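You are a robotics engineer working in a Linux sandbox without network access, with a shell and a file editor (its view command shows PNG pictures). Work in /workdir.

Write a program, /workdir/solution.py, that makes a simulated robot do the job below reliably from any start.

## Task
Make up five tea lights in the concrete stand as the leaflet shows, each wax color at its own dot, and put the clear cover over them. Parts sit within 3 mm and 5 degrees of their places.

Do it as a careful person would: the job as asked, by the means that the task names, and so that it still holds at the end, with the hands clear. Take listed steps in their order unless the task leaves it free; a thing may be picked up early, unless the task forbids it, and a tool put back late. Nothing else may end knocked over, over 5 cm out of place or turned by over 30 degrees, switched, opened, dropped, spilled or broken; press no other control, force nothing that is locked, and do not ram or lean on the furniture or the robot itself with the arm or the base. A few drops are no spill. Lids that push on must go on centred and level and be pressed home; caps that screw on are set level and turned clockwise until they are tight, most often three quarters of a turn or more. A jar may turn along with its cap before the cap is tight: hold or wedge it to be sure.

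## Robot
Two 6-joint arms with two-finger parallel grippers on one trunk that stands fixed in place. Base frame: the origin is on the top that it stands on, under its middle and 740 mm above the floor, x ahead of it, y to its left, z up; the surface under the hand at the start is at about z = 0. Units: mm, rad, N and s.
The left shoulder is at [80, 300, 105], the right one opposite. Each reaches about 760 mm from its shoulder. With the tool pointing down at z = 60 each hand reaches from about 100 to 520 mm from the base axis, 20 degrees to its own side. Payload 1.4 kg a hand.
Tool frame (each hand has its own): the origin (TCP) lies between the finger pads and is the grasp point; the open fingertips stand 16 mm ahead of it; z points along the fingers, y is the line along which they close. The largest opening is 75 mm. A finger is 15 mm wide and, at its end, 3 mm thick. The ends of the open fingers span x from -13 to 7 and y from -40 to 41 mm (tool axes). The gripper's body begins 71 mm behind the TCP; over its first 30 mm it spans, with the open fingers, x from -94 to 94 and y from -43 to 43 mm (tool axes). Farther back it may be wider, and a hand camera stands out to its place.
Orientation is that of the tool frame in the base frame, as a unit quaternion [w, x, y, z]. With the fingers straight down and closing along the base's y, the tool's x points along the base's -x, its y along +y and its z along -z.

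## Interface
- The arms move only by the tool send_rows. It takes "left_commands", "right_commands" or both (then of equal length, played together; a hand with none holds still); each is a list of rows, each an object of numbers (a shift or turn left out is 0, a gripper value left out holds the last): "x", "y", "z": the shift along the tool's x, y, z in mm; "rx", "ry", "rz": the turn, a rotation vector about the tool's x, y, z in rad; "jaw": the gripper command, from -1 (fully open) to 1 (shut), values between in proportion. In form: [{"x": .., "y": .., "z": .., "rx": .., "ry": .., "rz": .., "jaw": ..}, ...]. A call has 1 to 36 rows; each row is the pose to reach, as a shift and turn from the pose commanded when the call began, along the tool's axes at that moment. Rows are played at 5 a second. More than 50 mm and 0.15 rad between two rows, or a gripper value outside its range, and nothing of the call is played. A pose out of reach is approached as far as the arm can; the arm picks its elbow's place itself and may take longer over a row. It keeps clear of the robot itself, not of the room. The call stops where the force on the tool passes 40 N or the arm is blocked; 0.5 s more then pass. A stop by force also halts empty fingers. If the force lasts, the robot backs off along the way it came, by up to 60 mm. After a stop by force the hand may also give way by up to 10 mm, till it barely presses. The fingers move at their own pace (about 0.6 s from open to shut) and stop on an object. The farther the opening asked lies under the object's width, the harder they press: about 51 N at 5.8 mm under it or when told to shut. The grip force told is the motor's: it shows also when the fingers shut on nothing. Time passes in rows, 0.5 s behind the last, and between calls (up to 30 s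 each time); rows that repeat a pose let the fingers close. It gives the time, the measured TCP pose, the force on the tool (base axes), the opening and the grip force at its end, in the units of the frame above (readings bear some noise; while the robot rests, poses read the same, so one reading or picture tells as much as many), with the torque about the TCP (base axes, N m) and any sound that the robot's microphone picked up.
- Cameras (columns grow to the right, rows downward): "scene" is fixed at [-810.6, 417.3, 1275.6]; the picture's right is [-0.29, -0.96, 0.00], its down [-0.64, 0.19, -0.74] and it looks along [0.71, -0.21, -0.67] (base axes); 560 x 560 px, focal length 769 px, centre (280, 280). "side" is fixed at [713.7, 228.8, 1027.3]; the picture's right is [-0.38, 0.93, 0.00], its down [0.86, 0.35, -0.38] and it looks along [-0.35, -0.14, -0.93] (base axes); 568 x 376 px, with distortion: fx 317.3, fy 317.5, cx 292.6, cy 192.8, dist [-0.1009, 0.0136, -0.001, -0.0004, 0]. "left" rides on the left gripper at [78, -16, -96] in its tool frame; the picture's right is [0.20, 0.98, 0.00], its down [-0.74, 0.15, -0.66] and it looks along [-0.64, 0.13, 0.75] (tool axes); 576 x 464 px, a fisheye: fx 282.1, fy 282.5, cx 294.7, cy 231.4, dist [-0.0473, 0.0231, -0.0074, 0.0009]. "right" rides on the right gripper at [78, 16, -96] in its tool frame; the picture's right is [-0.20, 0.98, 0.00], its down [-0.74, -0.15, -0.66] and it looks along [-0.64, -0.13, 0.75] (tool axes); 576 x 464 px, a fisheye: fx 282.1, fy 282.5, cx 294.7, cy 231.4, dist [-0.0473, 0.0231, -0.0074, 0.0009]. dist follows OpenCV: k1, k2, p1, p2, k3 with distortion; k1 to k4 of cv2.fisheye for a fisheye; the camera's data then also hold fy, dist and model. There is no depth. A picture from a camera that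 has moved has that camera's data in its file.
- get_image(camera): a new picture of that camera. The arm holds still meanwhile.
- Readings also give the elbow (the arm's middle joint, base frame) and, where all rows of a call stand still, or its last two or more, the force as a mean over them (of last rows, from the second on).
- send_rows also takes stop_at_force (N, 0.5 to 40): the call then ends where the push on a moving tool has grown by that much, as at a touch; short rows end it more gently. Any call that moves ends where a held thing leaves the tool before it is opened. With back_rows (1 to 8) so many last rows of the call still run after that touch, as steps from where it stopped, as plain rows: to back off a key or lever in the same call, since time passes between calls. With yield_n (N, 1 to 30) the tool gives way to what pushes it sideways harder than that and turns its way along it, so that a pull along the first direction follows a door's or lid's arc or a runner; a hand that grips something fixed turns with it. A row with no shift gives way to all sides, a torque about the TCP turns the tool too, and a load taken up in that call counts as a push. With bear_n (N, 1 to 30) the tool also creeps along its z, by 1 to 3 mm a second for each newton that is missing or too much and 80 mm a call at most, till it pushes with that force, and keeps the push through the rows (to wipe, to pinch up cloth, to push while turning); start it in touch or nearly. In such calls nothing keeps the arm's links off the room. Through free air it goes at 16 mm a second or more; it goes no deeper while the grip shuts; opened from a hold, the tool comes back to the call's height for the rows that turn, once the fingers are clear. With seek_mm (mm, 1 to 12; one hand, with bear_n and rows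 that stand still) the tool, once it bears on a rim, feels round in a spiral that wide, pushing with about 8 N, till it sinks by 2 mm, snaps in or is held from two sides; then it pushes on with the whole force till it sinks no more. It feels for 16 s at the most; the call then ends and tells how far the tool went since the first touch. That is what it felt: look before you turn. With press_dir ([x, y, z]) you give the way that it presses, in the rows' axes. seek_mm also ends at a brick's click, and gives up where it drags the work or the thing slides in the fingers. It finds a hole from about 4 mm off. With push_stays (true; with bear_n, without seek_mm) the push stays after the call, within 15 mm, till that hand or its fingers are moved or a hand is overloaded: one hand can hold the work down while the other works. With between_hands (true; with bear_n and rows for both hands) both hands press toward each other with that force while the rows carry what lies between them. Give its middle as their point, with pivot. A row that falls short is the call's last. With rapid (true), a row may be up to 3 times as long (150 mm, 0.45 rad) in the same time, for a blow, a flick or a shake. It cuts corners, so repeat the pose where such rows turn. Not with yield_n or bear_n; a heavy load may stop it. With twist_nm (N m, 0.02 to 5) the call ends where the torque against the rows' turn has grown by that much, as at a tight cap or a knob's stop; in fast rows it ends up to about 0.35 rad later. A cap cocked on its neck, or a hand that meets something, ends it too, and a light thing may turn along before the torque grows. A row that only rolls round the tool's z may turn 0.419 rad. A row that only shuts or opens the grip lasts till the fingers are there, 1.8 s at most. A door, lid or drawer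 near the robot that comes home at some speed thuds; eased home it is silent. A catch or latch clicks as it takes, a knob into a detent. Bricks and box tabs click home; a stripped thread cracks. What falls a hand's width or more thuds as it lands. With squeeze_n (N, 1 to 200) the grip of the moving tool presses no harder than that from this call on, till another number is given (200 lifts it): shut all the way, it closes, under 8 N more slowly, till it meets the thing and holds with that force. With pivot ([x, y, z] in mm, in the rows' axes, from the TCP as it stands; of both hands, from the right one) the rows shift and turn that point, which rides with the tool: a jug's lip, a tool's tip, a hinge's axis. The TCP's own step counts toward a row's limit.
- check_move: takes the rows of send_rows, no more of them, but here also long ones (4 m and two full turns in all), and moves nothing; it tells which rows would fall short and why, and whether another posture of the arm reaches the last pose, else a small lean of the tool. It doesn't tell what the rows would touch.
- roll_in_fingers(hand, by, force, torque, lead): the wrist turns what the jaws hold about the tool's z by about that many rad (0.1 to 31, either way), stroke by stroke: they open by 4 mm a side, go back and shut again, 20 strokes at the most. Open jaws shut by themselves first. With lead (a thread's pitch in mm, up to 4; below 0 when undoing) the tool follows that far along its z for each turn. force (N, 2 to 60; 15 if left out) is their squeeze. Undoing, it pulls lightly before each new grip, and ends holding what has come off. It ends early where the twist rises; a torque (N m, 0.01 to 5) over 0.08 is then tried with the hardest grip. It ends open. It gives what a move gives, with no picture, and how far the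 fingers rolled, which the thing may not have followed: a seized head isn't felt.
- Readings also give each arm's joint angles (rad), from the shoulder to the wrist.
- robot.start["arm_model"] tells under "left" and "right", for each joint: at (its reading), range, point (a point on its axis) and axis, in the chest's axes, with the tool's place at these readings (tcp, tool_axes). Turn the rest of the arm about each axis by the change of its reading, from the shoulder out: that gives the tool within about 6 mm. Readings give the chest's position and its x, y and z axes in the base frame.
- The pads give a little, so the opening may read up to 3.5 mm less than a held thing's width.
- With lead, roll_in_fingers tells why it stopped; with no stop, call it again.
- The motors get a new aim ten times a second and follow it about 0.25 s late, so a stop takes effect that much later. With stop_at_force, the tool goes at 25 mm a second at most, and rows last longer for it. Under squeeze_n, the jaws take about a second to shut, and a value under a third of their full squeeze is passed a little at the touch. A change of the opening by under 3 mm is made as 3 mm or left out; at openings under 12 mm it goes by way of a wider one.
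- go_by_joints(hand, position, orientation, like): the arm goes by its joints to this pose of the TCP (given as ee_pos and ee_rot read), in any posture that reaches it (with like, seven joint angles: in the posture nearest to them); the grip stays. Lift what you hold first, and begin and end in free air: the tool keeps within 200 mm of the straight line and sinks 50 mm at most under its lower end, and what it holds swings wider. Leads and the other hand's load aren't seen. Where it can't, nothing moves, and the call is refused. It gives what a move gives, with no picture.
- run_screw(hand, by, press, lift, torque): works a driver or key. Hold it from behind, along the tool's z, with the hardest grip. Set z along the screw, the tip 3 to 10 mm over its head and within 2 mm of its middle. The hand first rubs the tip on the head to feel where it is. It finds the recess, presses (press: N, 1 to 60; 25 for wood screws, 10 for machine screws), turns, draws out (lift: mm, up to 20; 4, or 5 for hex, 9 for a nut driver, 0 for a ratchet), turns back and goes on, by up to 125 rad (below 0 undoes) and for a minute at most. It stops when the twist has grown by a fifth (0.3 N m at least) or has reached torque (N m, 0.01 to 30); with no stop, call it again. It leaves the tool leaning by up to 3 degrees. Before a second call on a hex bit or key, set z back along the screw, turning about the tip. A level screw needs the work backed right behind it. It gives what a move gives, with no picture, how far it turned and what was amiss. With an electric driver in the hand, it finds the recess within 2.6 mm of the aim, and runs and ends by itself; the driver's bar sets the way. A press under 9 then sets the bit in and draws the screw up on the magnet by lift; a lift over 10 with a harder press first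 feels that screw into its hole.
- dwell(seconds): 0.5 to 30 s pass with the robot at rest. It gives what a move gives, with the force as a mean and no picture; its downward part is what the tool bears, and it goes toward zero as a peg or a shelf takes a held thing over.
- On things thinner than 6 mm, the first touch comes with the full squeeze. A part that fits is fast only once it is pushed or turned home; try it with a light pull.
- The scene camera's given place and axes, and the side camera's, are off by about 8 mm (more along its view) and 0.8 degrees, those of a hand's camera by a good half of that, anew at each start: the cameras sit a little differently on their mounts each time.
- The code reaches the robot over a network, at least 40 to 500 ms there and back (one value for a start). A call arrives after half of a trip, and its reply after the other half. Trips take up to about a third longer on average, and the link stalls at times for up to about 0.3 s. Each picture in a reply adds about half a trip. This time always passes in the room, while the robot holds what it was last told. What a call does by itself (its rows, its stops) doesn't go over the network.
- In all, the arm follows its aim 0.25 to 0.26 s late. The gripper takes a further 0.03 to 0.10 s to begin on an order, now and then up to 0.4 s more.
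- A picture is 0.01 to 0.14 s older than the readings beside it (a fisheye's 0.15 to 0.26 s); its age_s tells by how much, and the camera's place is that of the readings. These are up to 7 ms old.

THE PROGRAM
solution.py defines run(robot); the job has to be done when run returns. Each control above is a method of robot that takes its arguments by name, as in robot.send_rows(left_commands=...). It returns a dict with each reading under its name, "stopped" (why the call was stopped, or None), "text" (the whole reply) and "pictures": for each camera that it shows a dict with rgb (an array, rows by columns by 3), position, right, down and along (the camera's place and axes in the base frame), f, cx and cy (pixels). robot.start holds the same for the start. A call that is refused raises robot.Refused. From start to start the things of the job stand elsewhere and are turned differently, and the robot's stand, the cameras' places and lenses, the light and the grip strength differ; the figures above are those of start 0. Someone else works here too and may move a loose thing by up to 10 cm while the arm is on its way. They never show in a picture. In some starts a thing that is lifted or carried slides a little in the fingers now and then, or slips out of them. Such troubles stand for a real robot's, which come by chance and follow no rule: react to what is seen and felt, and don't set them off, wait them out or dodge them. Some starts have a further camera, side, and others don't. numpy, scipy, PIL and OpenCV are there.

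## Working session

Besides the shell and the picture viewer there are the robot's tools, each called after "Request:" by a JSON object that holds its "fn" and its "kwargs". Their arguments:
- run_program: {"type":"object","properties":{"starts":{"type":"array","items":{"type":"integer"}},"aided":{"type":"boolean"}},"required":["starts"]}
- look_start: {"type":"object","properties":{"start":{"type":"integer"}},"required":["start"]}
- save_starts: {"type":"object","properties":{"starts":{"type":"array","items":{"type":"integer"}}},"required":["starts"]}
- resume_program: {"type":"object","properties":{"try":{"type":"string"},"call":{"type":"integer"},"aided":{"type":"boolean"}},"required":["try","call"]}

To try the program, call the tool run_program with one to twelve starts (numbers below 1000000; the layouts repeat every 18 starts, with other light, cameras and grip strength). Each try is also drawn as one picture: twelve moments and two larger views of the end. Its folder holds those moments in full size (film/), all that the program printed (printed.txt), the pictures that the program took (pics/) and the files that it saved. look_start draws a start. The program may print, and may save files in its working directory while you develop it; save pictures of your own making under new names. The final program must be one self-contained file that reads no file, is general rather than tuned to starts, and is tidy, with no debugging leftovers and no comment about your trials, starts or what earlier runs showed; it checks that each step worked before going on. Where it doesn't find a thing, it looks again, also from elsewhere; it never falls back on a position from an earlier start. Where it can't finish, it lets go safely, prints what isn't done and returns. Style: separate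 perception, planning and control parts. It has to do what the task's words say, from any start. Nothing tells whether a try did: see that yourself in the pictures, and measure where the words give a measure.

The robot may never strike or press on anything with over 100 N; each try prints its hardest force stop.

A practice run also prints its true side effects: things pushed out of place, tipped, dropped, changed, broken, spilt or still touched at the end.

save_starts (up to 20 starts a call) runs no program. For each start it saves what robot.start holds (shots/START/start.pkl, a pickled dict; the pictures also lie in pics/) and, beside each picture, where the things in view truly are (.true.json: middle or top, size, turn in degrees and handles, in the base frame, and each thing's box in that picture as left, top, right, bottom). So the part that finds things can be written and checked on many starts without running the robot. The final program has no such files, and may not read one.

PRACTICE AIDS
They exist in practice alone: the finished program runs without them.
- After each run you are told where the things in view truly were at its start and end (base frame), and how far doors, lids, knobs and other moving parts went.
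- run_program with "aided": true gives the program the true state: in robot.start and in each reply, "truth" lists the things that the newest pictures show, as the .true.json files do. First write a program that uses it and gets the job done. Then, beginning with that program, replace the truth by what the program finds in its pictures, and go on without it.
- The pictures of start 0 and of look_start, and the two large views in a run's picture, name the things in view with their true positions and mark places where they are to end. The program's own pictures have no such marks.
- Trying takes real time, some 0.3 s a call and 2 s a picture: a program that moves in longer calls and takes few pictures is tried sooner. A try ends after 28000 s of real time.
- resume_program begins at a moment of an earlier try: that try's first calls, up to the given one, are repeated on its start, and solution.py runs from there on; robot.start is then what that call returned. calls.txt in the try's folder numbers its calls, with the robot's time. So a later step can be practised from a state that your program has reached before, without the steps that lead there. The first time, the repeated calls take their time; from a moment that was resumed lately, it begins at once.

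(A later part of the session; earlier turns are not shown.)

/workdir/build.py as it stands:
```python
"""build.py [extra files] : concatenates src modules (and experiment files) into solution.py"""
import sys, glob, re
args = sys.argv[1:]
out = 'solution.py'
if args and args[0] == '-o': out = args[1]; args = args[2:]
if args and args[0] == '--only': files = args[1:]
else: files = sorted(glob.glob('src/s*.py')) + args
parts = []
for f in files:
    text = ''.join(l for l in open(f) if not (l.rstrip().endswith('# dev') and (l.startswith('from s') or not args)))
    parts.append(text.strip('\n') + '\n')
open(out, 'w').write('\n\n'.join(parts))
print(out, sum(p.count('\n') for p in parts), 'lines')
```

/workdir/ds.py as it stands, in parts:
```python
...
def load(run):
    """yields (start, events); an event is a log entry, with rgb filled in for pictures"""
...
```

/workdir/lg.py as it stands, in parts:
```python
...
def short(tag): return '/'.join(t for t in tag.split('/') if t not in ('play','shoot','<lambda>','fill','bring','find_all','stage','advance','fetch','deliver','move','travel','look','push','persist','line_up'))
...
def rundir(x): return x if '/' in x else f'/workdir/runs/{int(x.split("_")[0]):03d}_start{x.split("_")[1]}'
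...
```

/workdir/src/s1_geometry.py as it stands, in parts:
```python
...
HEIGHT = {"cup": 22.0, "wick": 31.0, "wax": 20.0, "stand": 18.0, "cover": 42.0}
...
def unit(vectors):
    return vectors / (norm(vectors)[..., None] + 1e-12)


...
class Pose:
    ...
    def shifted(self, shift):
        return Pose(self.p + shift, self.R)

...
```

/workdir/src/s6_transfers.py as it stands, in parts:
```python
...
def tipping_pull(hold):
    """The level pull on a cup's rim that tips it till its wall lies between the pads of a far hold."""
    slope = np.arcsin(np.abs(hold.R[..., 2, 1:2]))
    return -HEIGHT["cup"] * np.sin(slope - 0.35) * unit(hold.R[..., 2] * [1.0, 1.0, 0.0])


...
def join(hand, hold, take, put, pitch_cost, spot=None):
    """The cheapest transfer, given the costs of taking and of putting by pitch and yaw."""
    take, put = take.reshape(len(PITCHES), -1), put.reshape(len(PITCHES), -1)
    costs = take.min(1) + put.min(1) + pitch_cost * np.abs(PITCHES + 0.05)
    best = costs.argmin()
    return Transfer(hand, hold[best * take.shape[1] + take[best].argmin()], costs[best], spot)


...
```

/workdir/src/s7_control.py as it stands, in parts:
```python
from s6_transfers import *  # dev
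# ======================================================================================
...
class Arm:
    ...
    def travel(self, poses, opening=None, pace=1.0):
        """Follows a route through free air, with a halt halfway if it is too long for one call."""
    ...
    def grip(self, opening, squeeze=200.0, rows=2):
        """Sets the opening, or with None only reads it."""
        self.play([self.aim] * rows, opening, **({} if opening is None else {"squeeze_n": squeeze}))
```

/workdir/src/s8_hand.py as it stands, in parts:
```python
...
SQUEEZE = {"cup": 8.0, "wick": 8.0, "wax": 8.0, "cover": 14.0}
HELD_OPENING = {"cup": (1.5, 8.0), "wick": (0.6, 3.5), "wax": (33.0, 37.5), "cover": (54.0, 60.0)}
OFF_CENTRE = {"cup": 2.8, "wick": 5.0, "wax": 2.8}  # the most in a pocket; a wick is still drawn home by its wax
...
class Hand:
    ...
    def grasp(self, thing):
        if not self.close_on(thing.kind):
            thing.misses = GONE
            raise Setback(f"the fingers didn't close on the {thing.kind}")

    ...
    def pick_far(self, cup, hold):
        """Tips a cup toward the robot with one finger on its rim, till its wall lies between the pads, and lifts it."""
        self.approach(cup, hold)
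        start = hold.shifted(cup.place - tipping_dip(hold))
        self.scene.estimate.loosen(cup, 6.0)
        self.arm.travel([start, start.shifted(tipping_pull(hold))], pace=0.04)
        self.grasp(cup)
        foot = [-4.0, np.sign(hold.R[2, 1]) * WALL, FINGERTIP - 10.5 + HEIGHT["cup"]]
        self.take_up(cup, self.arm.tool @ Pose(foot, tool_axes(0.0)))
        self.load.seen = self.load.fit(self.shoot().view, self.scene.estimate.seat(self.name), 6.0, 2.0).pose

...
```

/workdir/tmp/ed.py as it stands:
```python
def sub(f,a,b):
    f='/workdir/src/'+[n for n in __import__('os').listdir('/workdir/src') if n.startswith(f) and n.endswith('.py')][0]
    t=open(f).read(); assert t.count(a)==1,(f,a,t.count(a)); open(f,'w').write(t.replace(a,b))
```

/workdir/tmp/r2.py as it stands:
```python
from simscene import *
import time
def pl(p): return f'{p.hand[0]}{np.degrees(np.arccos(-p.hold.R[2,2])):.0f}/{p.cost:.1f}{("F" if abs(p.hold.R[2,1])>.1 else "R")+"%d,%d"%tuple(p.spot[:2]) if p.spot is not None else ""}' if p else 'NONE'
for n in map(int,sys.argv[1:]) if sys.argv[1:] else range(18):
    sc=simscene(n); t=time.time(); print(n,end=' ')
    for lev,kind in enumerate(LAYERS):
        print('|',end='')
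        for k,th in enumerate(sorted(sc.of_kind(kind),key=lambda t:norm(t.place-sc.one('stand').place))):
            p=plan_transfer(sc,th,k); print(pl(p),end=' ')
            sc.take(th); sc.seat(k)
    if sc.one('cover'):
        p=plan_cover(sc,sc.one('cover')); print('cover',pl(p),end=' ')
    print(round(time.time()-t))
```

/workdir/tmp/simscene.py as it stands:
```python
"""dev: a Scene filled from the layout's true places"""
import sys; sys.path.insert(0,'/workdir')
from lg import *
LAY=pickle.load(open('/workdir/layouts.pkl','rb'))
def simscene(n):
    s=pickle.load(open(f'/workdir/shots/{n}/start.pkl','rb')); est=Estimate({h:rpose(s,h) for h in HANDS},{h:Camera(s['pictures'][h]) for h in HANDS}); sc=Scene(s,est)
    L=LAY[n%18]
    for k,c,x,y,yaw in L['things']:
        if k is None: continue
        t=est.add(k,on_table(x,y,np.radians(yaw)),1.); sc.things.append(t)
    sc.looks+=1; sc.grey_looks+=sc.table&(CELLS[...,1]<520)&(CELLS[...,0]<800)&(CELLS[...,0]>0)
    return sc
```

Request:
{"fn": "run_program", "kwargs": {"starts": [195,177,159,197,191,155,199,150], "aided": true}}

```text
start 195: the program ran to its end; ended at 1264 s after 608 calls; force stops 0; side effects: none; picture: runs/040_start195/film.png
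truly, at the start (base frame, mm): concrete tea light stand middle [388.0, 209.0, 9.0], turned -137.0 degrees; tea light cup middle [658.0, 351.0, 11.0], turned -97.0 degrees; tea light cup middle [333.0, 389.0, 11.0], turned -151.0 degrees; tea light cup middle [421.0, 363.0, 11.0], turned -97.0 degrees; tea light cup middle [664.0, 530.0, 11.0], turned 65.0 degrees; tea light cup middle [567.0, 324.0, 11.0], turned -7.0 degrees; tea light wick middle [316.0, 500.0, 16.0], turned 80.0 degrees; tea light wick middle [220.0, 136.0, 16.0], turned 160.0 degrees; tea light wick middle [503.0, 338.0, 16.0], turned -52.0 degrees; tea light wick middle [176.0, -56.0, 16.0], turned -42.0 degrees; tea light wick middle [336.0, -12.0, 16.0], turned 56.0 degrees; pink wax blank middle [240.0, -26.0, 10.0], turned 9.0 degrees; yellow wax blank middle [241.0, 239.0, 10.0], turned 114.0 degrees; green wax blank middle [290.0, 53.0, 10.0], turned -110.0 degrees; blue wax blank middle [294.0, 324.0, 10.0], turned -96.0 degrees; purple wax blank middle [136.0, 156.0, 10.0], turned -10.0 degrees
truly, at the end (base frame, mm): concrete tea light stand middle [388.0, 209.0, 9.0], turned -137.0 degrees; tea light cup middle [651.0, 346.0, 11.0], turned -87.0 degrees; tea light cup middle [333.0, 389.0, 11.0], turned -151.0 degrees; tea light cup middle [421.0, 363.0, 11.0], turned -97.0 degrees; tea light cup middle [630.0, 538.0, 20.0], turned 151.0 degrees; tea light cup middle [567.0, 324.0, 11.0], turned -7.0 degrees; tea light wick middle [316.0, 500.0, 16.0], turned 80.0 degrees; tea light wick middle [220.0, 136.0, 16.0], turned 160.0 degrees; tea light wick middle [503.0, 338.0, 16.0], turned -52.0 degrees; tea light wick middle [176.0, -56.0, 16.0], turned -42.0 degrees; tea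 light wick middle [336.0, -12.0, 16.0], turned 56.0 degrees; pink wax blank middle [240.0, -26.0, 10.0], turned 9.0 degrees; yellow wax blank middle [241.0, 239.0, 10.0], turned 114.0 degrees; green wax blank middle [290.0, 53.0, 10.0], turned -110.0 degrees; blue wax blank middle [294.0, 324.0, 10.0], turned -96.0 degrees; purple wax blank middle [136.0, 156.0, 10.0], turned -10.0 degrees
#205 miss (30, 3)
#213 lost
#608 [608 calls 1242s cpu 49s 601MB vm]

start 177: the program ran to its end; ended at 1081 s after 616 calls; force stops 0; side effects: none; picture: runs/040_start177/film.png
truly, at the start (base frame, mm): concrete tea light stand middle [388.0, 209.0, 9.0], turned -137.0 degrees; tea light cup middle [658.0, 351.0, 11.0], turned -97.0 degrees; tea light cup middle [333.0, 389.0, 11.0], turned -151.0 degrees; tea light cup middle [421.0, 363.0, 11.0], turned -97.0 degrees; tea light cup middle [664.0, 530.0, 11.0], turned 65.0 degrees; tea light cup middle [567.0, 324.0, 11.0], turned -7.0 degrees; tea light wick middle [316.0, 500.0, 16.0], turned 80.0 degrees; tea light wick middle [220.0, 136.0, 16.0], turned 160.0 degrees; tea light wick middle [503.0, 338.0, 16.0], turned -52.0 degrees; tea light wick middle [176.0, -56.0, 16.0], turned -42.0 degrees; tea light wick middle [336.0, -12.0, 16.0], turned 56.0 degrees; pink wax blank middle [240.0, -26.0, 10.0], turned 9.0 degrees; yellow wax blank middle [241.0, 239.0, 10.0], turned 114.0 degrees; green wax blank middle [290.0, 53.0, 10.0], turned -110.0 degrees; blue wax blank middle [294.0, 324.0, 10.0], turned -96.0 degrees; purple wax blank middle [136.0, 156.0, 10.0], turned -10.0 degrees
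truly, at the end (base frame, mm): concrete tea light stand middle [388.0, 209.0, 9.0], turned -137.0 degrees; tea light cup middle [658.0, 351.0, 11.0], turned -97.0 degrees; tea light cup middle [333.0, 389.0, 11.0], turned -151.0 degrees; tea light cup middle [421.0, 363.0, 11.0], turned -97.0 degrees; tea light cup middle [656.0, 527.0, 11.0], turned 7.0 degrees; tea light cup middle [567.0, 324.0, 11.0], turned -7.0 degrees; tea light wick middle [316.0, 500.0, 16.0], turned 80.0 degrees; tea light wick middle [220.0, 136.0, 16.0], turned 160.0 degrees; tea light wick middle [503.0, 338.0, 16.0], turned -52.0 degrees; tea light wick middle [176.0, -56.0, 16.0], turned -42.0 degrees; tea light wick middle [336.0, -12.0, 16.0], turned 56.0 degrees; pink wax blank middle [240.0, -26.0, 10.0], turned 9.0 degrees; yellow wax blank middle [241.0, 239.0, 10.0], turned 114.0 degrees; green wax blank middle [290.0, 53.0, 10.0], turned -110.0 degrees; blue wax blank middle [294.0, 324.0, 10.0], turned -96.0 degrees; purple wax blank middle [136.0, 156.0, 10.0], turned -10.0 degrees
#171 miss (30, 3)
#616 [616 calls 1119s cpu 40s 526MB vm]

start 159: the program ran to its end; ended at 976 s after 406 calls; force stops 0; side effects: none; picture: runs/040_start159/film.png
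truly, at the start (base frame, mm): concrete tea light stand middle [388.0, 209.0, 9.0], turned -137.0 degrees; tea light cup middle [658.0, 351.0, 11.0], turned -97.0 degrees; tea light cup middle [333.0, 389.0, 11.0], turned -151.0 degrees; tea light cup middle [421.0, 363.0, 11.0], turned -97.0 degrees; tea light cup middle [664.0, 530.0, 11.0], turned 65.0 degrees; tea light cup middle [567.0, 324.0, 11.0], turned -7.0 degrees; tea light wick middle [316.0, 500.0, 16.0], turned 80.0 degrees; tea light wick middle [220.0, 136.0, 16.0], turned 160.0 degrees; tea light wick middle [503.0, 338.0, 16.0], turned -52.0 degrees; tea light wick middle [176.0, -56.0, 16.0], turned -42.0 degrees; tea light wick middle [336.0, -12.0, 16.0], turned 56.0 degrees; pink wax blank middle [240.0, -26.0, 10.0], turned 9.0 degrees; yellow wax blank middle [241.0, 239.0, 10.0], turned 114.0 degrees; green wax blank middle [290.0, 53.0, 10.0], turned -110.0 degrees; blue wax blank middle [294.0, 324.0, 10.0], turned -96.0 degrees; purple wax blank middle [136.0, 156.0, 10.0], turned -10.0 degrees
truly, at the end (base frame, mm): concrete tea light stand middle [388.0, 209.0, 9.0], turned -137.0 degrees; tea light cup middle [671.0, 360.0, 11.0], turned -154.0 degrees; tea light cup middle [333.0, 389.0, 11.0], turned -151.0 degrees; tea light cup middle [421.0, 363.0, 11.0], turned -97.0 degrees; tea light cup middle [632.0, 548.0, 20.0], turned -3.0 degrees; tea light cup middle [567.0, 324.0, 11.0], turned -7.0 degrees; tea light wick middle [316.0, 500.0, 16.0], turned 80.0 degrees; tea light wick middle [220.0, 136.0, 16.0], turned 160.0 degrees; tea light wick middle [503.0, 338.0, 16.0], turned -52.0 degrees; tea light wick middle [176.0, -56.0, 16.0], turned -42.0 degrees; tea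 light wick middle [336.0, -12.0, 16.0], turned 56.0 degrees; pink wax blank middle [240.0, -26.0, 10.0], turned 9.0 degrees; yellow wax blank middle [241.0, 239.0, 10.0], turned 114.0 degrees; green wax blank middle [290.0, 53.0, 10.0], turned -110.0 degrees; blue wax blank middle [294.0, 324.0, 10.0], turned -96.0 degrees; purple wax blank middle [136.0, 156.0, 10.0], turned -10.0 degrees
#174 swinging
#216 miss (30, 3)
#228 the cup isn't seen where it was
#246 miss (30, 0)
#362 miss (38, 1)
#406 miss (30, 3)
#406 [406 calls 912s cpu 34s 362MB vm]

start 197: the program ran to its end; ended at 1254 s after 641 calls; force stops 1, the hardest at 40 N; side effects: none; picture: runs/040_start197/film.png
truly, at the start (base frame, mm): concrete tea light stand middle [367.0, 229.0, 9.0], turned -143.0 degrees; tea light cup middle [351.0, 375.0, 11.0], turned -55.0 degrees; tea light cup middle [507.0, 495.0, 11.0], turned -55.0 degrees; tea light cup middle [678.0, 225.0, 11.0], turned 153.0 degrees; tea light cup middle [665.0, 517.0, 11.0], turned -26.0 degrees; tea light cup middle [652.0, 422.0, 11.0], turned 5.0 degrees; tea light wick middle [545.0, 358.0, 16.0], turned -28.0 degrees; tea light wick middle [215.0, 220.0, 16.0], turned 167.0 degrees; tea light wick middle [13.0, 153.0, 16.0], turned -139.0 degrees; tea light wick middle [44.0, -62.0, 16.0], turned 168.0 degrees; pink wax blank middle [159.0, 14.0, 10.0], turned 87.0 degrees; yellow wax blank middle [336.0, 58.0, 10.0], turned 120.0 degrees; green wax blank middle [174.0, 149.0, 10.0], turned -177.0 degrees; blue wax blank middle [204.0, 286.0, 10.0], turned -31.0 degrees; purple wax blank middle [220.0, -41.0, 10.0], turned 26.0 degrees; clear dust cover middle [484.0, 179.0, 21.0], turned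 -135.0 degrees
truly, at the end (base frame, mm): concrete tea light stand middle [367.0, 229.0, 9.0], turned -143.0 degrees; tea light cup middle [351.0, 375.0, 11.0], turned -55.0 degrees; tea light cup middle [507.0, 495.0, 11.0], turned -55.0 degrees; tea light cup middle [674.0, 230.0, 11.0], turned -79.0 degrees; tea light cup middle [665.0, 517.0, 11.0], turned -26.0 degrees; tea light cup middle [652.0, 422.0, 11.0], turned 5.0 degrees; tea light wick middle [170.0, 78.0, 16.0], turned -146.0 degrees; tea light wick middle [215.0, 220.0, 16.0], turned 167.0 degrees; tea light wick middle [13.0, 153.0, 16.0], turned -139.0 degrees; tea light wick middle [44.0, -62.0, 16.0], turned 168.0 degrees; pink wax blank middle [159.0, 14.0, 10.0], turned 87.0 degrees; yellow wax blank middle [336.0, 58.0, 10.0], turned 120.0 degrees; green wax blank middle [174.0, 149.0, 10.0], turned -177.0 degrees; blue wax blank middle [204.0, 286.0, 10.0], turned -31.0 degrees; purple wax blank middle [220.0, -41.0, 10.0], turned 26.0 degrees; clear dust cover middle [484.0, 179.0, 21.0], turned -135.0 degrees
#641 [641 calls 1261s cpu 46s 253MB vm]

start 191: the program ran to its end; ended at 1491 s after 669 calls; force stops 0; side effects: none; picture: runs/040_start191/film.png
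truly, at the start (base frame, mm): concrete tea light stand middle [397.0, -58.0, 9.0], turned -179.0 degrees; tea light cup middle [338.0, 21.0, 11.0], turned 87.0 degrees; tea light cup middle [447.0, 76.0, 11.0], turned -70.0 degrees; tea light cup middle [759.0, 96.0, 11.0], turned -120.0 degrees; tea light cup middle [766.0, -20.0, 11.0], turned -137.0 degrees; tea light cup middle [613.0, -63.0, 11.0], turned 24.0 degrees; tea light wick middle [693.0, -103.0, 16.0], turned 142.0 degrees; tea light wick middle [271.0, 57.0, 16.0], turned -169.0 degrees; tea light wick middle [675.0, 51.0, 16.0], turned 22.0 degrees; pink wax blank middle [182.0, -7.0, 10.0], turned 27.0 degrees; yellow wax blank middle [265.0, 188.0, 10.0], turned -31.0 degrees; green wax blank middle [158.0, -72.0, 10.0], turned -18.0 degrees; blue wax blank middle [594.0, 56.0, 10.0], turned 98.0 degrees; purple wax blank middle [76.0, -70.0, 10.0], turned 62.0 degrees; clear dust cover middle [400.0, -145.0, 21.0], turned 178.0 degrees; leaflet middle [427.0, -352.0, 133.0], turned 178.0 degrees
truly, at the end (base frame, mm): concrete tea light stand middle [397.0, -58.0, 9.0], turned -179.0 degrees; tea light cup middle [338.0, 21.0, 11.0], turned 87.0 degrees; tea light cup middle [447.0, 76.0, 11.0], turned -70.0 degrees; tea light cup middle [746.0, 93.0, 11.0], turned 163.0 degrees; tea light cup middle [766.0, -20.0, 11.0], turned -137.0 degrees; tea light cup middle [613.0, -63.0, 11.0], turned 24.0 degrees; tea light wick middle [693.0, -103.0, 16.0], turned 142.0 degrees; tea light wick middle [271.0, 57.0, 16.0], turned -169.0 degrees; tea light wick middle [675.0, 51.0, 16.0], turned 22.0 degrees; tea light wick middle [217.0, -163.0, 16.0], turned 51.0 degrees; tea light wick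 middle [209.0, -89.0, 16.0], turned 7.0 degrees; pink wax blank middle [182.0, -7.0, 10.0], turned 27.0 degrees; yellow wax blank middle [265.0, 188.0, 10.0], turned -31.0 degrees; green wax blank middle [158.0, -72.0, 10.0], turned -18.0 degrees; blue wax blank middle [594.0, 56.0, 10.0], turned 98.0 degrees; purple wax blank middle [76.0, -70.0, 10.0], turned 62.0 degrees
#535 swinging
#669 [669 calls 1422s cpu 42s 316MB vm]

start 155: the program ran to its end; ended at 1276 s after 638 calls; force stops 0; side effects: none; picture: runs/040_start155/film.png
truly, at the start (base frame, mm): concrete tea light stand middle [397.0, -58.0, 9.0], turned -179.0 degrees; tea light cup middle [338.0, 21.0, 11.0], turned 87.0 degrees; tea light cup middle [447.0, 76.0, 11.0], turned -70.0 degrees; tea light cup middle [759.0, 96.0, 11.0], turned -120.0 degrees; tea light cup middle [766.0, -20.0, 11.0], turned -137.0 degrees; tea light cup middle [613.0, -63.0, 11.0], turned 24.0 degrees; tea light wick middle [693.0, -103.0, 16.0], turned 142.0 degrees; tea light wick middle [271.0, 57.0, 16.0], turned -169.0 degrees; tea light wick middle [675.0, 51.0, 16.0], turned 22.0 degrees; pink wax blank middle [182.0, -7.0, 10.0], turned 27.0 degrees; yellow wax blank middle [265.0, 188.0, 10.0], turned -31.0 degrees; green wax blank middle [158.0, -72.0, 10.0], turned -18.0 degrees; blue wax blank middle [594.0, 56.0, 10.0], turned 98.0 degrees; purple wax blank middle [76.0, -70.0, 10.0], turned 62.0 degrees; clear dust cover middle [400.0, -145.0, 21.0], turned 178.0 degrees; leaflet middle [427.0, -352.0, 133.0], turned 178.0 degrees
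truly, at the end (base frame, mm): concrete tea light stand middle [397.0, -58.0, 9.0], turned -179.0 degrees; tea light cup middle [338.0, 21.0, 11.0], turned 87.0 degrees; tea light cup middle [447.0, 76.0, 11.0], turned -70.0 degrees; tea light cup middle [764.0, 86.0, 11.0], turned 171.0 degrees; tea light cup middle [766.0, -20.0, 11.0], turned -137.0 degrees; tea light cup middle [613.0, -63.0, 11.0], turned 24.0 degrees; tea light wick middle [693.0, -103.0, 16.0], turned 142.0 degrees; tea light wick middle [271.0, 57.0, 16.0], turned -169.0 degrees; tea light wick middle [675.0, 51.0, 16.0], turned 22.0 degrees; tea light wick middle [217.0, -163.0, 16.0], turned 51.0 degrees; tea light wick middle [209.0, -89.0, 16.0], turned 7.0 degrees; pink wax blank middle [182.0, -7.0, 10.0], turned 27.0 degrees; yellow wax blank middle [265.0, 188.0, 10.0], turned -31.0 degrees; green wax blank middle [158.0, -72.0, 10.0], turned -18.0 degrees; blue wax blank middle [594.0, 56.0, 10.0], turned 98.0 degrees; purple wax blank middle [76.0, -70.0, 10.0], turned 62.0 degrees
#638 [638 calls 1246s cpu 42s 563MB vm]

start 199: the program ran to its end; ended at 1281 s after 625 calls; force stops 0; side effects: none; picture: runs/040_start199/film.png
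truly, at the start (base frame, mm): concrete tea light stand middle [311.0, -53.0, 9.0], turned 180.0 degrees; tea light cup middle [647.0, -128.0, 11.0], turned 113.0 degrees; tea light cup middle [639.0, 158.0, 11.0], turned 10.0 degrees; tea light cup middle [752.0, -117.0, 11.0], turned 171.0 degrees; tea light cup middle [513.0, -6.0, 11.0], turned 101.0 degrees; tea light cup middle [417.0, 51.0, 11.0], turned -103.0 degrees; tea light wick middle [565.0, 48.0, 16.0], turned 77.0 degrees; tea light wick middle [325.0, 225.0, 16.0], turned 53.0 degrees; tea light wick middle [616.0, 34.0, 16.0], turned -117.0 degrees; tea light wick middle [222.0, 107.0, 16.0], turned -125.0 degrees; tea light wick middle [268.0, -216.0, 16.0], turned 169.0 degrees; pink wax blank middle [232.0, 194.0, 10.0], turned -55.0 degrees; yellow wax blank middle [230.0, 55.0, 10.0], turned -147.0 degrees; green wax blank middle [135.0, -105.0, 10.0], turned -70.0 degrees; blue wax blank middle [329.0, 127.0, 10.0], turned 133.0 degrees; purple wax blank middle [105.0, 61.0, 10.0], turned -63.0 degrees
truly, at the end (base frame, mm): concrete tea light stand middle [311.0, -53.0, 9.0], turned 180.0 degrees; tea light cup middle [647.0, -128.0, 11.0], turned 113.0 degrees; tea light cup middle [639.0, 158.0, 11.0], turned 10.0 degrees; tea light cup middle [741.0, -116.0, 11.0], turned -66.0 degrees; tea light cup middle [513.0, -6.0, 11.0], turned 101.0 degrees; tea light cup middle [417.0, 51.0, 11.0], turned -103.0 degrees; tea light wick middle [565.0, 48.0, 16.0], turned 77.0 degrees; tea light wick middle [325.0, 225.0, 16.0], turned 53.0 degrees; tea light wick middle [616.0, 34.0, 16.0], turned -117.0 degrees; tea light wick middle [222.0, 107.0, 16.0], turned -125.0 degrees; tea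 light wick middle [268.0, -216.0, 16.0], turned 169.0 degrees; pink wax blank middle [232.0, 194.0, 10.0], turned -55.0 degrees; yellow wax blank middle [230.0, 55.0, 10.0], turned -147.0 degrees; green wax blank middle [135.0, -105.0, 10.0], turned -70.0 degrees; blue wax blank middle [329.0, 127.0, 10.0], turned 133.0 degrees; purple wax blank middle [105.0, 61.0, 10.0], turned -63.0 degrees
#538 swinging
#625 [625 calls 1294s cpu 44s 369MB vm]

start 150: the program ran to its end; ended at 1446 s after 638 calls; force stops 0; side effects: none; picture: runs/040_start150/film.png
truly, at the start (base frame, mm): concrete tea light stand middle [410.0, -30.0, 9.0], turned 173.0 degrees; tea light cup middle [741.0, -58.0, 11.0], turned -179.0 degrees; tea light cup middle [633.0, 130.0, 11.0], turned 65.0 degrees; tea light cup middle [690.0, -187.0, 11.0], turned -142.0 degrees; tea light cup middle [476.0, 129.0, 11.0], turned -100.0 degrees; tea light cup middle [554.0, 120.0, 11.0], turned 160.0 degrees; tea light wick middle [380.0, 154.0, 16.0], turned -35.0 degrees; tea light wick middle [524.0, -113.0, 16.0], turned -154.0 degrees; tea light wick middle [261.0, -177.0, 16.0], turned -126.0 degrees; tea light wick middle [167.0, -46.0, 16.0], turned 47.0 degrees; tea light wick middle [271.0, -132.0, 16.0], turned 95.0 degrees; pink wax blank middle [239.0, -7.0, 10.0], turned -64.0 degrees; yellow wax blank middle [200.0, -147.0, 10.0], turned 173.0 degrees; green wax blank middle [112.0, -68.0, 10.0], turned -132.0 degrees; blue wax blank middle [299.0, 111.0, 10.0], turned -158.0 degrees; purple wax blank middle [372.0, 75.0, 10.0], turned -33.0 degrees
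truly, at the end (base frame, mm): concrete tea light stand middle [410.0, -30.0, 9.0], turned 173.0 degrees; tea light cup middle [736.0, -66.0, 11.0], turned 53.0 degrees; tea light cup middle [633.0, 130.0, 11.0], turned 65.0 degrees; tea light cup middle [690.0, -187.0, 11.0], turned -142.0 degrees; tea light cup middle [476.0, 129.0, 11.0], turned -100.0 degrees; tea light cup middle [554.0, 120.0, 11.0], turned 160.0 degrees; tea light wick middle [380.0, 154.0, 16.0], turned -35.0 degrees; tea light wick middle [524.0, -113.0, 16.0], turned -154.0 degrees; tea light wick middle [261.0, -177.0, 16.0], turned -126.0 degrees; tea light wick middle [167.0, -46.0, 16.0], turned 47.0 degrees; tea light wick middle [271.0, -132.0, 16.0], turned 95.0 degrees; pink wax blank middle [239.0, -7.0, 10.0], turned -64.0 degrees; yellow wax blank middle [200.0, -147.0, 10.0], turned 173.0 degrees; green wax blank middle [112.0, -68.0, 10.0], turned -132.0 degrees; blue wax blank middle [299.0, 111.0, 10.0], turned -158.0 degrees; purple wax blank middle [372.0, 75.0, 10.0], turned -33.0 degrees
#177 miss (56, 1)
#638 [638 calls 1407s cpu 41s 347MB vm]
```

```bash
cd /workdir && python3 tmp/fr3.py 040 0.1 999 && python3 - <<'E'
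import pickle,numpy as np
rows=pickle.load(open('/workdir/tmp/fr3.pkl','rb'))
I=lambda a:' '.join(f'{x:.0f}' for x in a)
n=0
for e,r in rows:
    if e['v'][1]==1 and (r[7]<2.6 or r[6][2]>3) or (e['v'][1]==2 and r[7]<2.6) or (e['v']==[30,1] and n<2):
        n+=e['v']==[30,1]
        print(r[0],r[1],e['v'],I(r[8]),'||',' | '.join(f'o{o} g{g:.0f} h {I(h)} c {I(c)}' for o,g,h,c in r[11]))
E
python3 - <<'E'
import sys; sys.path.insert(0,'/workdir')
from lg import *
s,log=load(rundir('40_197'))
for e in log:
    if e['reply'].get('stopped'): print(e['no'],short(e['tag']),e['reply']['stopped'],e['args'].get('squeeze_n'),[r.get('jaw') for r in e['args']['left_commands']][:2],e['reply']['left_opening'])
E
```

```text
[30, 0] 11 miss 1 op 3.3/3.3/3.8/4.4 pre 0.0/0.0/0.0/0.0 d 10.7/10.8/11.8/13.0 t 3.0/3.0/6.9/13.5 dz 0.1/0.7/1.2/3.4
[30, 1] 11 miss 0 op 2.7/3.0/3.3/3.9 pre 0.0/0.0/0.0/0.0 d 8.2/9.1/10.6/12.2 t 0.7/2.1/5.2/15.3 dz 0.8/1.1/2.4/4.0
[30, 2] 10 miss 0 op 2.2/2.9/3.7/4.1 pre 0.0/0.0/0.0/0.0 d 7.3/8.9/11.1/11.7 t 3.2/3.4/6.2/11.7 dz 0.4/1.3/2.7/4.9
[30, 3] 11 miss 4 op 1.9/2.0/2.2/2.7 pre 0.0/0.0/0.0/0.0 d 3.8/3.9/6.2/8.9 t 2.4/2.9/4.4/7.5 dz 4.9/6.3/7.7/9.5
[38, 0] 11 miss 0 op 2.2/2.9/3.8/4.1 pre 0.0/0.0/0.0/5.0 d 5.3/5.9/9.7/12.5 t 0.1/1.0/4.1/7.6 dz -1.8/-1.4/-0.4/2.2
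[38, 1] 11 miss 1 op 3.0/3.3/4.0/4.4 pre 0.0/0.0/0.0/0.0 d 8.7/9.0/11.8/14.9 t 1.8/3.2/5.5/12.6 dz -2.1/-1.7/-0.8/0.6
[38, 2] 11 miss 0 op 3.1/3.2/3.5/4.4 pre 0.0/0.0/0.0/4.0 d 4.4/6.7/11.4/13.4 t 0.8/3.5/6.0/13.5 dz -0.7/-0.6/-0.1/0.9
[38, 3] 11 miss 0 op 2.0/2.2/2.7/3.4 pre 0.0/0.0/0.0/5.0 d 2.0/6.0/8.0/10.4 t 0.4/3.1/4.5/8.9 dz 1.4/1.7/3.9/6.7
[46, 0] 12 miss 0 op 2.9/2.9/3.7/4.4 pre 0.0/3.1/5.0/5.9 d 6.0/7.6/9.9/11.9 t 0.8/2.4/4.9/11.0 dz -3.6/-3.3/-2.5/-0.8
[46, 1] 12 miss 0 op 2.1/3.0/3.8/4.4 pre 1.0/3.1/5.5/6.9 d 7.6/8.8/10.3/11.3 t 0.3/2.7/5.0/11.6 dz -3.0/-2.9/-1.6/-0.1
[46, 2] 12 miss 0 op 2.8/3.2/4.0/4.2 pre 3.0/4.1/5.5/7.0 d 7.6/7.9/10.4/11.7 t 0.5/2.3/4.6/8.7 dz -3.8/-2.9/-2.5/-1.8
[46, 3] 12 miss 0 op 2.0/2.4/3.0/3.5 pre 0.0/3.0/5.0/6.0 d 4.5/7.4/9.1/10.1 t 2.2/2.5/5.4/10.3 dz -1.4/-0.8/0.4/2.8
[56, 0] 12 miss 0 op 2.4/3.5/4.2/4.4 pre 5.0/6.0/6.0/7.0 d 7.2/7.5/8.7/11.0 t 0.4/0.5/1.2/3.4 dz -4.6/-4.4/-3.7/-2.7
[56, 1] 12 miss 1 op 2.4/3.1/3.4/3.7 pre 5.0/5.1/6.0/7.0 d 7.2/7.4/8.8/9.7 t 0.2/0.4/3.6/6.4 dz -4.1/-4.0/-3.3/-2.6
[56, 2] 12 miss 0 op 3.2/3.4/4.0/4.6 pre 5.0/6.0/6.0/7.0 d 7.0/8.2/9.0/9.8 t 0.3/0.5/1.2/2.2 dz -4.1/-4.0/-3.4/-2.6
[56, 3] 12 miss 0 op 2.0/2.9/3.2/3.6 pre 6.0/6.0/6.0/7.0 d 2.7/4.9/8.1/9.1 t 0.3/0.8/2.2/7.1 dz -2.4/-2.3/-1.6/-0.1
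040_150 170 [56, 1] [-1.2  0.1 -1.3] p56 r684| -31   1  22 |  -6   0  -3 |  -2   1  -2 | 0.5 g48|  -5  -1   6 | -10  11  11 d0 t0
040_159 205 [30, 3] [ 1.3 -0.8 -0. ] p30 r600| -22   3  25 | -10   3  -4 |  -1   0   6 | 0.0 g26|  -8   0   0 |  27  12   0 d0 t0
040_159 243 [30, 0] [ 0.4 -0.2  1.3] p30 r626| -23   3  24 | -11  -0  -4 |  -1  -0   0 | 0.0 g3| -10  -2   0 | -35  25   9 d0 t0
040_159 355 [38, 1] [ 1.2  0.5 -0.8] p38 r569| -24   5  26 |  -7   0  -5 |   2  -2   6 | 0.2 g49|  -6   0   0 |   0   9  10 d0 t0
040_159 395 [30, 3] [ 0.3 -0.9  0.3] p31 r572| -22   3  26 | -11   2  -5 |  -3   0   7 | 0.0 g32|  -7   2   0 |  20  15   0 d0 t0
040_177 160 [30, 3] [ 1.3 -0.5  0.4] p30 r612| -23   4  26 | -12   2  -5 |  -0   0   8 | 0.0 g26|  -9   1   0 |  -2  68   0 d0 t0
040_195 194 [30, 3] [ 1.3 -0.8 -0. ] p30 r611| -22   4  27 | -12   2  -7 |  -0  -0   9 | 0.0 g33| -10   0   0 | -21  21   9 d0 t0
040_150 170 [56, 1] -5 -1 6 || o13.5 g0 h -1 0 -1 c -9 -0 8 | o10.4 g0 h -2 0 -2 c -13 -1 9 | o7.0 g0 h -3 1 -3 c -10 11 11 | o4.2 g0 h -3 1 -3 c -10 10 11 | o0.5 g48 h -2 1 -2 c -10 11 11
040_150 231 [46, 1] -5 -2 4 || o13.5 g0 h -0 0 -1 c -8 -2 5 | o10.4 g0 h -2 -0 -3 c -12 -3 8 | o6.8 g0 h -2 -0 -4 c -9 0 11 | o5.2 g0 h -2 -1 -3 c -10 -0 11 | o2.1 g9 h -0 -1 0 c -6 1 11
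040_159 181 [30, 1] -6 -0 0 || o14.1 g0 h -1 0 0 c -9 -1 0 | o10.1 g0 h -1 0 1 c -10 1 5 | o8.4 g0 h -1 0 1 c -9 6 9 | o4.2 g0 h -1 1 2 c -10 5 9 | o3.3 g8 h -0 0 2 c -9 4 9
040_159 257 [30, 1] -8 -0 0 || o14.1 g0 h 0 -0 1 c -9 -1 0 | o11.0 g0 h 0 -0 1 c -10 -0 2 | o5.9 g0 h 0 -1 2 c -9 0 8 | o4.2 g1 h -0 -1 2 c -10 -0 8 | o3.7 g6 h 0 -1 2 c -10 -0 8
040_159 355 [38, 1] -6 0 0 || o13.9 g0 h -1 0 -0 c -7 1 4 | o11.0 g0 h -1 -0 -1 c -10 0 6 | o7.7 g0 h -3 0 -1 c -9 6 11 | o3.7 g1 h -4 1 -2 c -11 9 11 | o0.2 g49 h 2 -2 6 c 0 9 10
040_177 413 [30, 1] -9 1 0 || o13.7 g0 h 0 -0 1 c -10 0 0 | o10.7 g0 h -0 -0 2 c -10 0 2 | o7.0 g0 h -1 0 1 c -11 3 9 | o4.4 g1 h -0 -0 1 c -11 2 9 | o3.3 g8 h -1 -0 4 c -12 1 11
040_177 601 [30, 1] -11 1 0 || o14.1 g0 h -0 -0 1 c -12 0 0 | o10.4 g0 h 0 -0 1 c -8 2 9 | o6.7 g0 h -1 -0 1 c -12 3 10 | o4.8 g0 h -0 -0 3 c -10 3 8 | o3.0 g7 h 0 0 3 c -10 3 8
040_197 179 [30, 1] -7 0 0 || o13.7 g0 h 0 -0 -0 c -9 -0 0 | o10.7 g0 h -1 -1 -0 c -10 -0 4 | o7.6 g0 h -0 -1 3 c -8 0 4 | o5.1 g0 h -0 -1 2 c -8 0 9 | o3.0 g12 h -1 -1 3 c -9 1 9
040_197 338 [30, 2] -11 0 0 || o2.2 g23 h 2 -1 5 c -9 6 9 | o2.2 g23 h 2 -1 5 c -9 6 9
040_197 478 [30, 1] -8 -1 0 || o13.3 g0 h 0 -0 2 c -10 -1 0 | o10.3 g0 h 1 -1 2 c -9 -1 2 | o6.8 g0 h -0 -0 1 c -11 3 11 | o2.7 g42 h 2 -1 5 c -7 3 10 | o2.7 g10 h 2 -1 4 c -7 3 9
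040_199 421 [56, 1] -4 0 6 || o13.6 g0 h -1 -0 -1 c -10 -1 8 | o10.4 g0 h -1 -0 -1 c -13 -0 9 | o7.2 g0 h -2 0 -2 c -13 2 11 | o4.4 g1 h -3 0 -4 c -15 4 11 | o2.4 g9 h -2 -1 -1 c -13 2 12
265 far_run/close_on/grip stopped in row 1 (left hand): the force on the tool passed its limit at 40 N (the readings are from after the stop); the commanded pose is now the measured one 8.0 [1.0, 1.0] 3.8
```

```bash
cd /workdir && for r in 038 039 040; do python3 tmp/fr3.py $r 0 999 >/dev/null; cp tmp/fr3.pkl tmp/fr3_$r.pkl; done; python3 - <<'E'
import pickle,numpy as np
X=[]
for run in ('038','039','040'):
    for e,r in pickle.load(open(f'/workdir/tmp/fr3_{run}.pkl','rb')):
        if run=='040' and e['v'][1]==3: continue
        if run=='038' and (e['v'][0]==8 or r[2]>57 and e['v'][0]>0): continue
        if r[0]=='038_186' and r[1]==64: continue
        side=(-e['v'][2] if run=='038' else 1.0)+1.5+e['err'][0]
        X.append([r[2],side,r[4][1]+r[5][1],r[4][2]+r[5][2],r[4][0]+r[5][0],r[7],r[9][1]-r[5][1],e.get('d',0),e.get('t',20),r[4][2]])
X=np.array(X); print(len(X))
for name,lo,hi in(('p30-38',0,40),('p46-50',40,51),('p52+',51,70)):
    Y=X[(X[:,0]>lo)&(X[:,0]<hi)]; print(name,len(Y))
    for col,n in((1,'side cmd'),(2,'side T1'),(3,'z T1'),(4,'x T1')):
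        q=np.percentile(Y[:,col],[0,25,50,75,100]); out=[]
        for a,b in zip(q,q[1:]):
            Z=Y[(Y[:,col]>=a)&(Y[:,col]<=b)]
            out.append(f'{Z[:,col].mean():5.1f}: irr {np.mean(Z[:,5]<2.7):.2f} op {Z[:,5].mean():.1f} lat {np.nanmean(Z[:,6]):+.1f} t {Z[:,8].mean():.0f}')
        print(' ',n,' | '.join(out))
E
```

```text
491
p30-38 190
  side cmd   1.4: irr 0.06 op 3.6 lat -1.9 t 6 |   2.4: irr 0.13 op 3.4 lat -0.3 t 8 |   3.2: irr 0.12 op 3.4 lat +0.6 t 7 |   3.8: irr 0.10 op 3.5 lat +0.9 t 8
  side T1   2.7: irr 0.06 op 3.5 lat -1.0 t 7 |   4.0: irr 0.13 op 3.5 lat -0.6 t 7 |   4.8: irr 0.11 op 3.5 lat -0.3 t 7 |   5.7: irr 0.10 op 3.5 lat +0.7 t 8
  z T1  19.7: irr 0.06 op 3.6 lat -0.2 t 8 |  20.2: irr 0.11 op 3.4 lat -0.2 t 8 |  20.4: irr 0.04 op 3.7 lat -1.1 t 6 |  20.8: irr 0.19 op 3.3 lat +0.3 t 8
  x T1 -34.7: irr 0.12 op 3.5 lat -0.2 t 7 | -33.1: irr 0.11 op 3.6 lat -1.1 t 7 | -31.8: irr 0.09 op 3.5 lat +0.2 t 8 | -29.9: irr 0.08 op 3.5 lat -0.2 t 8
p46-50 179
  side cmd   0.8: irr 0.02 op 3.8 lat -1.7 t 5 |   1.7: irr 0.09 op 3.7 lat -1.7 t 6 |   2.4: irr 0.02 op 3.8 lat -1.1 t 5 |   3.8: irr 0.11 op 3.7 lat +0.1 t 5
  side T1   1.2: irr 0.04 op 3.8 lat -1.9 t 7 |   2.6: irr 0.04 op 3.8 lat -1.8 t 4 |   3.4: irr 0.04 op 3.7 lat -0.6 t 6 |   5.0: irr 0.11 op 3.7 lat -0.1 t 5
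  z T1  19.4: irr 0.07 op 3.7 lat -0.7 t 5 |  19.9: irr 0.07 op 3.7 lat -0.9 t 6 |  20.2: irr 0.07 op 3.8 lat -1.5 t 5 |  20.7: irr 0.04 op 3.8 lat -1.5 t 6
  x T1 -38.5: irr 0.02 op 3.7 lat -1.8 t 4 | -36.7: irr 0.04 op 3.8 lat -1.4 t 6 | -35.5: irr 0.09 op 3.8 lat -1.1 t 5 | -33.0: irr 0.09 op 3.6 lat -0.2 t 7
p52+ 122
  side cmd   1.2: irr 0.10 op 3.5 lat -1.2 t 4 |   1.9: irr 0.03 op 3.6 lat -1.1 t 4 |   2.9: irr 0.10 op 3.4 lat +1.1 t 4 |   3.8: irr 0.03 op 3.6 lat +0.3 t 4
  side T1   2.0: irr 0.10 op 3.5 lat -0.8 t 5 |   3.4: irr 0.00 op 3.6 lat -1.5 t 3 |   4.5: irr 0.10 op 3.6 lat -0.1 t 4 |   5.5: irr 0.06 op 3.4 lat +1.5 t 4
  z T1  17.9: irr 0.10 op 3.3 lat +1.2 t 5 |  18.5: irr 0.13 op 3.5 lat -0.3 t 4 |  18.9: irr 0.03 op 3.6 lat -0.4 t 4 |  19.4: irr 0.00 op 3.8 lat -1.4 t 3
  x T1 -39.7: irr 0.03 op 3.5 lat -1.1 t 3 | -37.9: irr 0.07 op 3.6 lat +0.5 t 4 | -37.1: irr 0.07 op 3.6 lat -0.3 t 4 | -36.3: irr 0.10 op 3.6 lat +0.1 t 5
```

```bash
cd /workdir/tmp && python3 - <<'E'
from ed import sub
sub('s6_transfers','''    """The level pull on a cup's rim that tips it till its wall lies between the pads of a far hold."""
    slope = np.arcsin(np.abs(hold.R[..., 2, 1:2]))
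    return -HEIGHT["cup"] * np.sin(slope - 0.35) * unit(hold.R[..., 2] * [1.0, 1.0, 0.0])''','''    """The level pull on a cup's rim that tips it about halfway to the slope of a far hold's pads."""
    slope = np.arcsin(np.abs(hold.R[..., 2, 1:2]))
    return -np.interp(slope, [0.52, 0.8], [5.0, 12.5]) * unit(hold.R[..., 2] * [1.0, 1.0, 0.0])''')
sub('s8_hand','''        self.arm.travel([start, start.shifted(tipping_pull(hold))], pace=0.04)
        self.grasp(cup)''','''        self.arm.travel([start, start.shifted(tipping_pull(hold))], pace=0.05)
        self.arm.grip(0.0, SLOW_SQUEEZE, rows=10)
        self.grasp(cup)''')
sub('s8_hand','''HELD_OPENING = {"cup": (1.5, 8.0)''','''SLOW_SQUEEZE = 2.0  # under so small a force the fingers shut too slowly to flick a tipped cup away
HELD_OPENING = {"cup": (1.5, 8.0)''')
sub('s8_hand','''"""Tips a cup toward the robot with one finger on its rim, till its wall lies between the pads, and lifts it."""''','''"""Tips a cup toward the robot with one finger on its rim, pinches its wall and lifts it."""''')
E
cd /workdir && python3 - <<'E'
import pickle
for e,r in pickle.load(open('/workdir/tmp/fr3_040.pkl','rb')):
    if r[0]=='040_197' and 240<r[1]<270: print(r[1],e['v'],r[7],[(o,g) for o,g,h,c in r[11]])
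import numpy as np
rows=pickle.load(open('/workdir/tmp/fr3_040.pkl','rb'))
print([ (r[11][0][0],round(r[11][0][1]),r[7],round(r[10])) for e,r in rows if e['v'][1]==2][:24])
E
python3 tmp/r2.py 0 1 6 11 15 17 2>&1 | tail -12 | cut -c1-220
```

```text
243 [30, 2] 3.6 [(3.6, 6.4), (3.6, 6.5)]
264 [30, 0] 3.8 [(3.8, 5.7)]
[(4.7, 6, 4.7, 7), (3.4, 6, 3.4, 7), (4.2, 6, 4.2, 6), (4.2, 7, 4.2, 6), (3.6, 6, 3.6, 6), (4.2, 7, 4.2, 6), (4.1, 6, 4.1, 6), (4.2, 6, 4.2, 6), (4.1, 6, 4.1, 7), (4.6, 6, 4.6, 6), (3.9, 7, 3.9, 7), (4.1, 6, 4.1, 6), (4.0, 7, 4.0, 6), (3.7, 6, 3.7, 6), (4.4, 6, 4.4, 6), (3.7, 6, 3.7, 6), (3.7, 6, 3.7, 6), (3.3, 6, 3.3, 6), (3.7, 6, 3.7, 6), (3.3, 6, 3.3, 6), (4.1, 6, 4.1, 6), (4.0, 6, 4.0, 6), (4.0, 6, 4.0, 6), (3.7, 6, 4.0, 6)]
0 |l15/3.3 l6/1.2 l36/3.4R125,-25 r42/6.2R125,-25 r58/9.2F225,-25 |l27/4.3 r3/0.8 r3/0.3 l3/0.2 r36/3.4R400,-225 |r24/3.8 l21/3.3 l3/1.1 r3/0.2 r3/0.3 cover r6/0.7 18
1 |l3/0.3 r12/1.9 r36/3.3R425,-200 l33/3.3R125,-25 r46/7.8F350,50 |r3/0.2 r3/0.2 l27/4.3 l3/0.2 l39/3.3R175,25 |r3/0.2 l3/0.5 r3/0.3 r3/0.2 l3/0.3 22
6 |l27/4.5 l9/1.6 l33/3.3R175,75 r34/6.7F400,-125 r48/8.1F425,-200 |r15/2.4 r3/0.6 l3/0.3 r3/0.1 r3/0.1 |r15/3.2 r3/0.8 r3/0.3 r3/0.2 r3/0.2 16
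11 |r3/0.3 l9/1.3 r36/3.3R150,75 r58/9.2F150,75 l48/8.2F125,50 |r6/1.6 r3/0.2 r3/0.1 l45/7.7R250,50 r45/7.1R150,75 |r6/2.3 l30/4.8 r3/0.2 l3/0.5 r3/0.2 cover r3/0.4 19
15 |l3/0.1 l3/0.1 l3/0.6 l33/3.4R375,350 l30/6.4F425,450 |l3/0.2 l3/0.0 l3/0.1 l3/0.0 l3/0.1 |l3/0.2 l3/0.2 l3/0.1 l3/0.1 l3/0.1 cover l3/0.3 11
17 |l3/0.1 l3/0.3 l39/4.1R375,425 l36/3.4R375,425 l30/6.4F375,425 |l3/0.1 l3/0.5 l3/0.1 l3/0.1 l0/2.0 |l3/0.3 l3/0.2 l3/0.2 l3/0.3 l9/1.4 cover l3/0.2 13
```

```bash
cd /workdir && python3 - <<'E'
import pickle,collections,numpy as np
d=collections.defaultdict(list)
for e,r in pickle.load(open('/workdir/tmp/fr3_040.pkl','rb')):
    if e['v'][1] in (0,2) and e['ok']: d[r[0],e['v'][1]].append(r[10])
print({k:float(np.median(v)) for k,v in sorted(d.items())})
E
cp src/*.py bak/c19/ && python3 build.py && grep -n "# dev\|print(" solution.py && awk 'length>120' solution.py | wc -l && python3 -c "import solution" && head -40 solution.py
```

```text
{('040_150', 0): 8.4, ('040_150', 2): 6.4, ('040_155', 0): 8.3, ('040_155', 2): 6.199999999999999, ('040_159', 0): 8.3, ('040_159', 2): 6.4, ('040_177', 0): 7.85, ('040_177', 2): 6.1, ('040_191', 0): 8.45, ('040_191', 2): 6.1, ('040_195', 0): 8.35, ('040_195', 2): 6.1, ('040_197', 0): 11.05, ('040_197', 2): 5.9, ('040_199', 0): 8.6, ('040_199', 2): 6.449999999999999}
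solution.py 2572 lines
2431:        print(f"The {part.kind} doesn't seem to sit well in its place.")
2533:                    print(f"The {kind} has slipped out over its place.")
2565:                print(f"Setback: {setback}.")
2585:            print("Not done: the hands aren't back at rest.")
2588:                print(f"Not done: {len(scene.pockets_without(kind))} x {kind} isn't in place.")
2590:            print(f"Not confirmed: the {kind} at place {pocket} of the stand.")
0
"""Make up five tea lights in the concrete stand and put the clear cover over them.

The parts go in as the leaflet shows: cups, wicks, wax blanks, cover. The file has five parts:
geometry, perception, planning, control and the job. Units are mm, rad, N and s. Places are in
the base frame, with the table top at z = 0.
"""
import itertools
from collections import Counter
from contextlib import suppress
from dataclasses import dataclass, field
from functools import cache, cached_property

import cv2
import numpy as np
from scipy.ndimage import gaussian_filter1d
from scipy.optimize import linear_sum_assignment
from scipy.spatial.transform import Rotation

# ======================================================================================
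# Geometry: sizes, frames, arm kinematics and cameras
# ======================================================================================

HANDS = ("left", "right")
UP = np.array([0.0, 0.0, 1.0])

RADIUS = {"cup": 20.0, "wick": 7.0, "wax": 17.5}
HEIGHT = {"cup": 22.0, "wick": 31.0, "wax": 20.0, "stand": 18.0, "cover": 42.0}
OUTLINE = np.array([126.0, 29.0])  # half length and width of the stand's foot and of the cover
BLOCK = np.array([123.3, 26.4])  # the same of the raised block that the cover goes over
LEDGE = 8.0  # height of the ledge that the cover rests on
FLOOR = 10.0  # height of the pockets' floors
SEAT_HEIGHT = {"cup": FLOOR, "wick": 12.0, "wax": 13.0, "cover": LEDGE}  # where each part's foot comes to rest
POCKETS = 48.0 * np.arange(-2, 3)
POCKET_RADIUS = 20.8
DOT_RADIUS = 10.5
LEAFLET_WIDTH = 420.0
LEAFLET = np.array([[0.0, -96.5, 0.0], [0.0, 55.0, 265.0], [0.0, 96.5, 0.0]])  # side view: foot, top, rear
HALF_TABLE = 620.0  # the leaflet stands about midway along the table's rear edge
POLE = np.array([[0.0, 0.0, 60.0], [-150.0, 0.0, 520.0], [-110.0, 0.0, 640.0]])  # the mast between the arms
HUES = {"pink": 346.0, "yellow": 46.0, "green": 108.0, "blue": 211.0, "purple": 271.0}
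```

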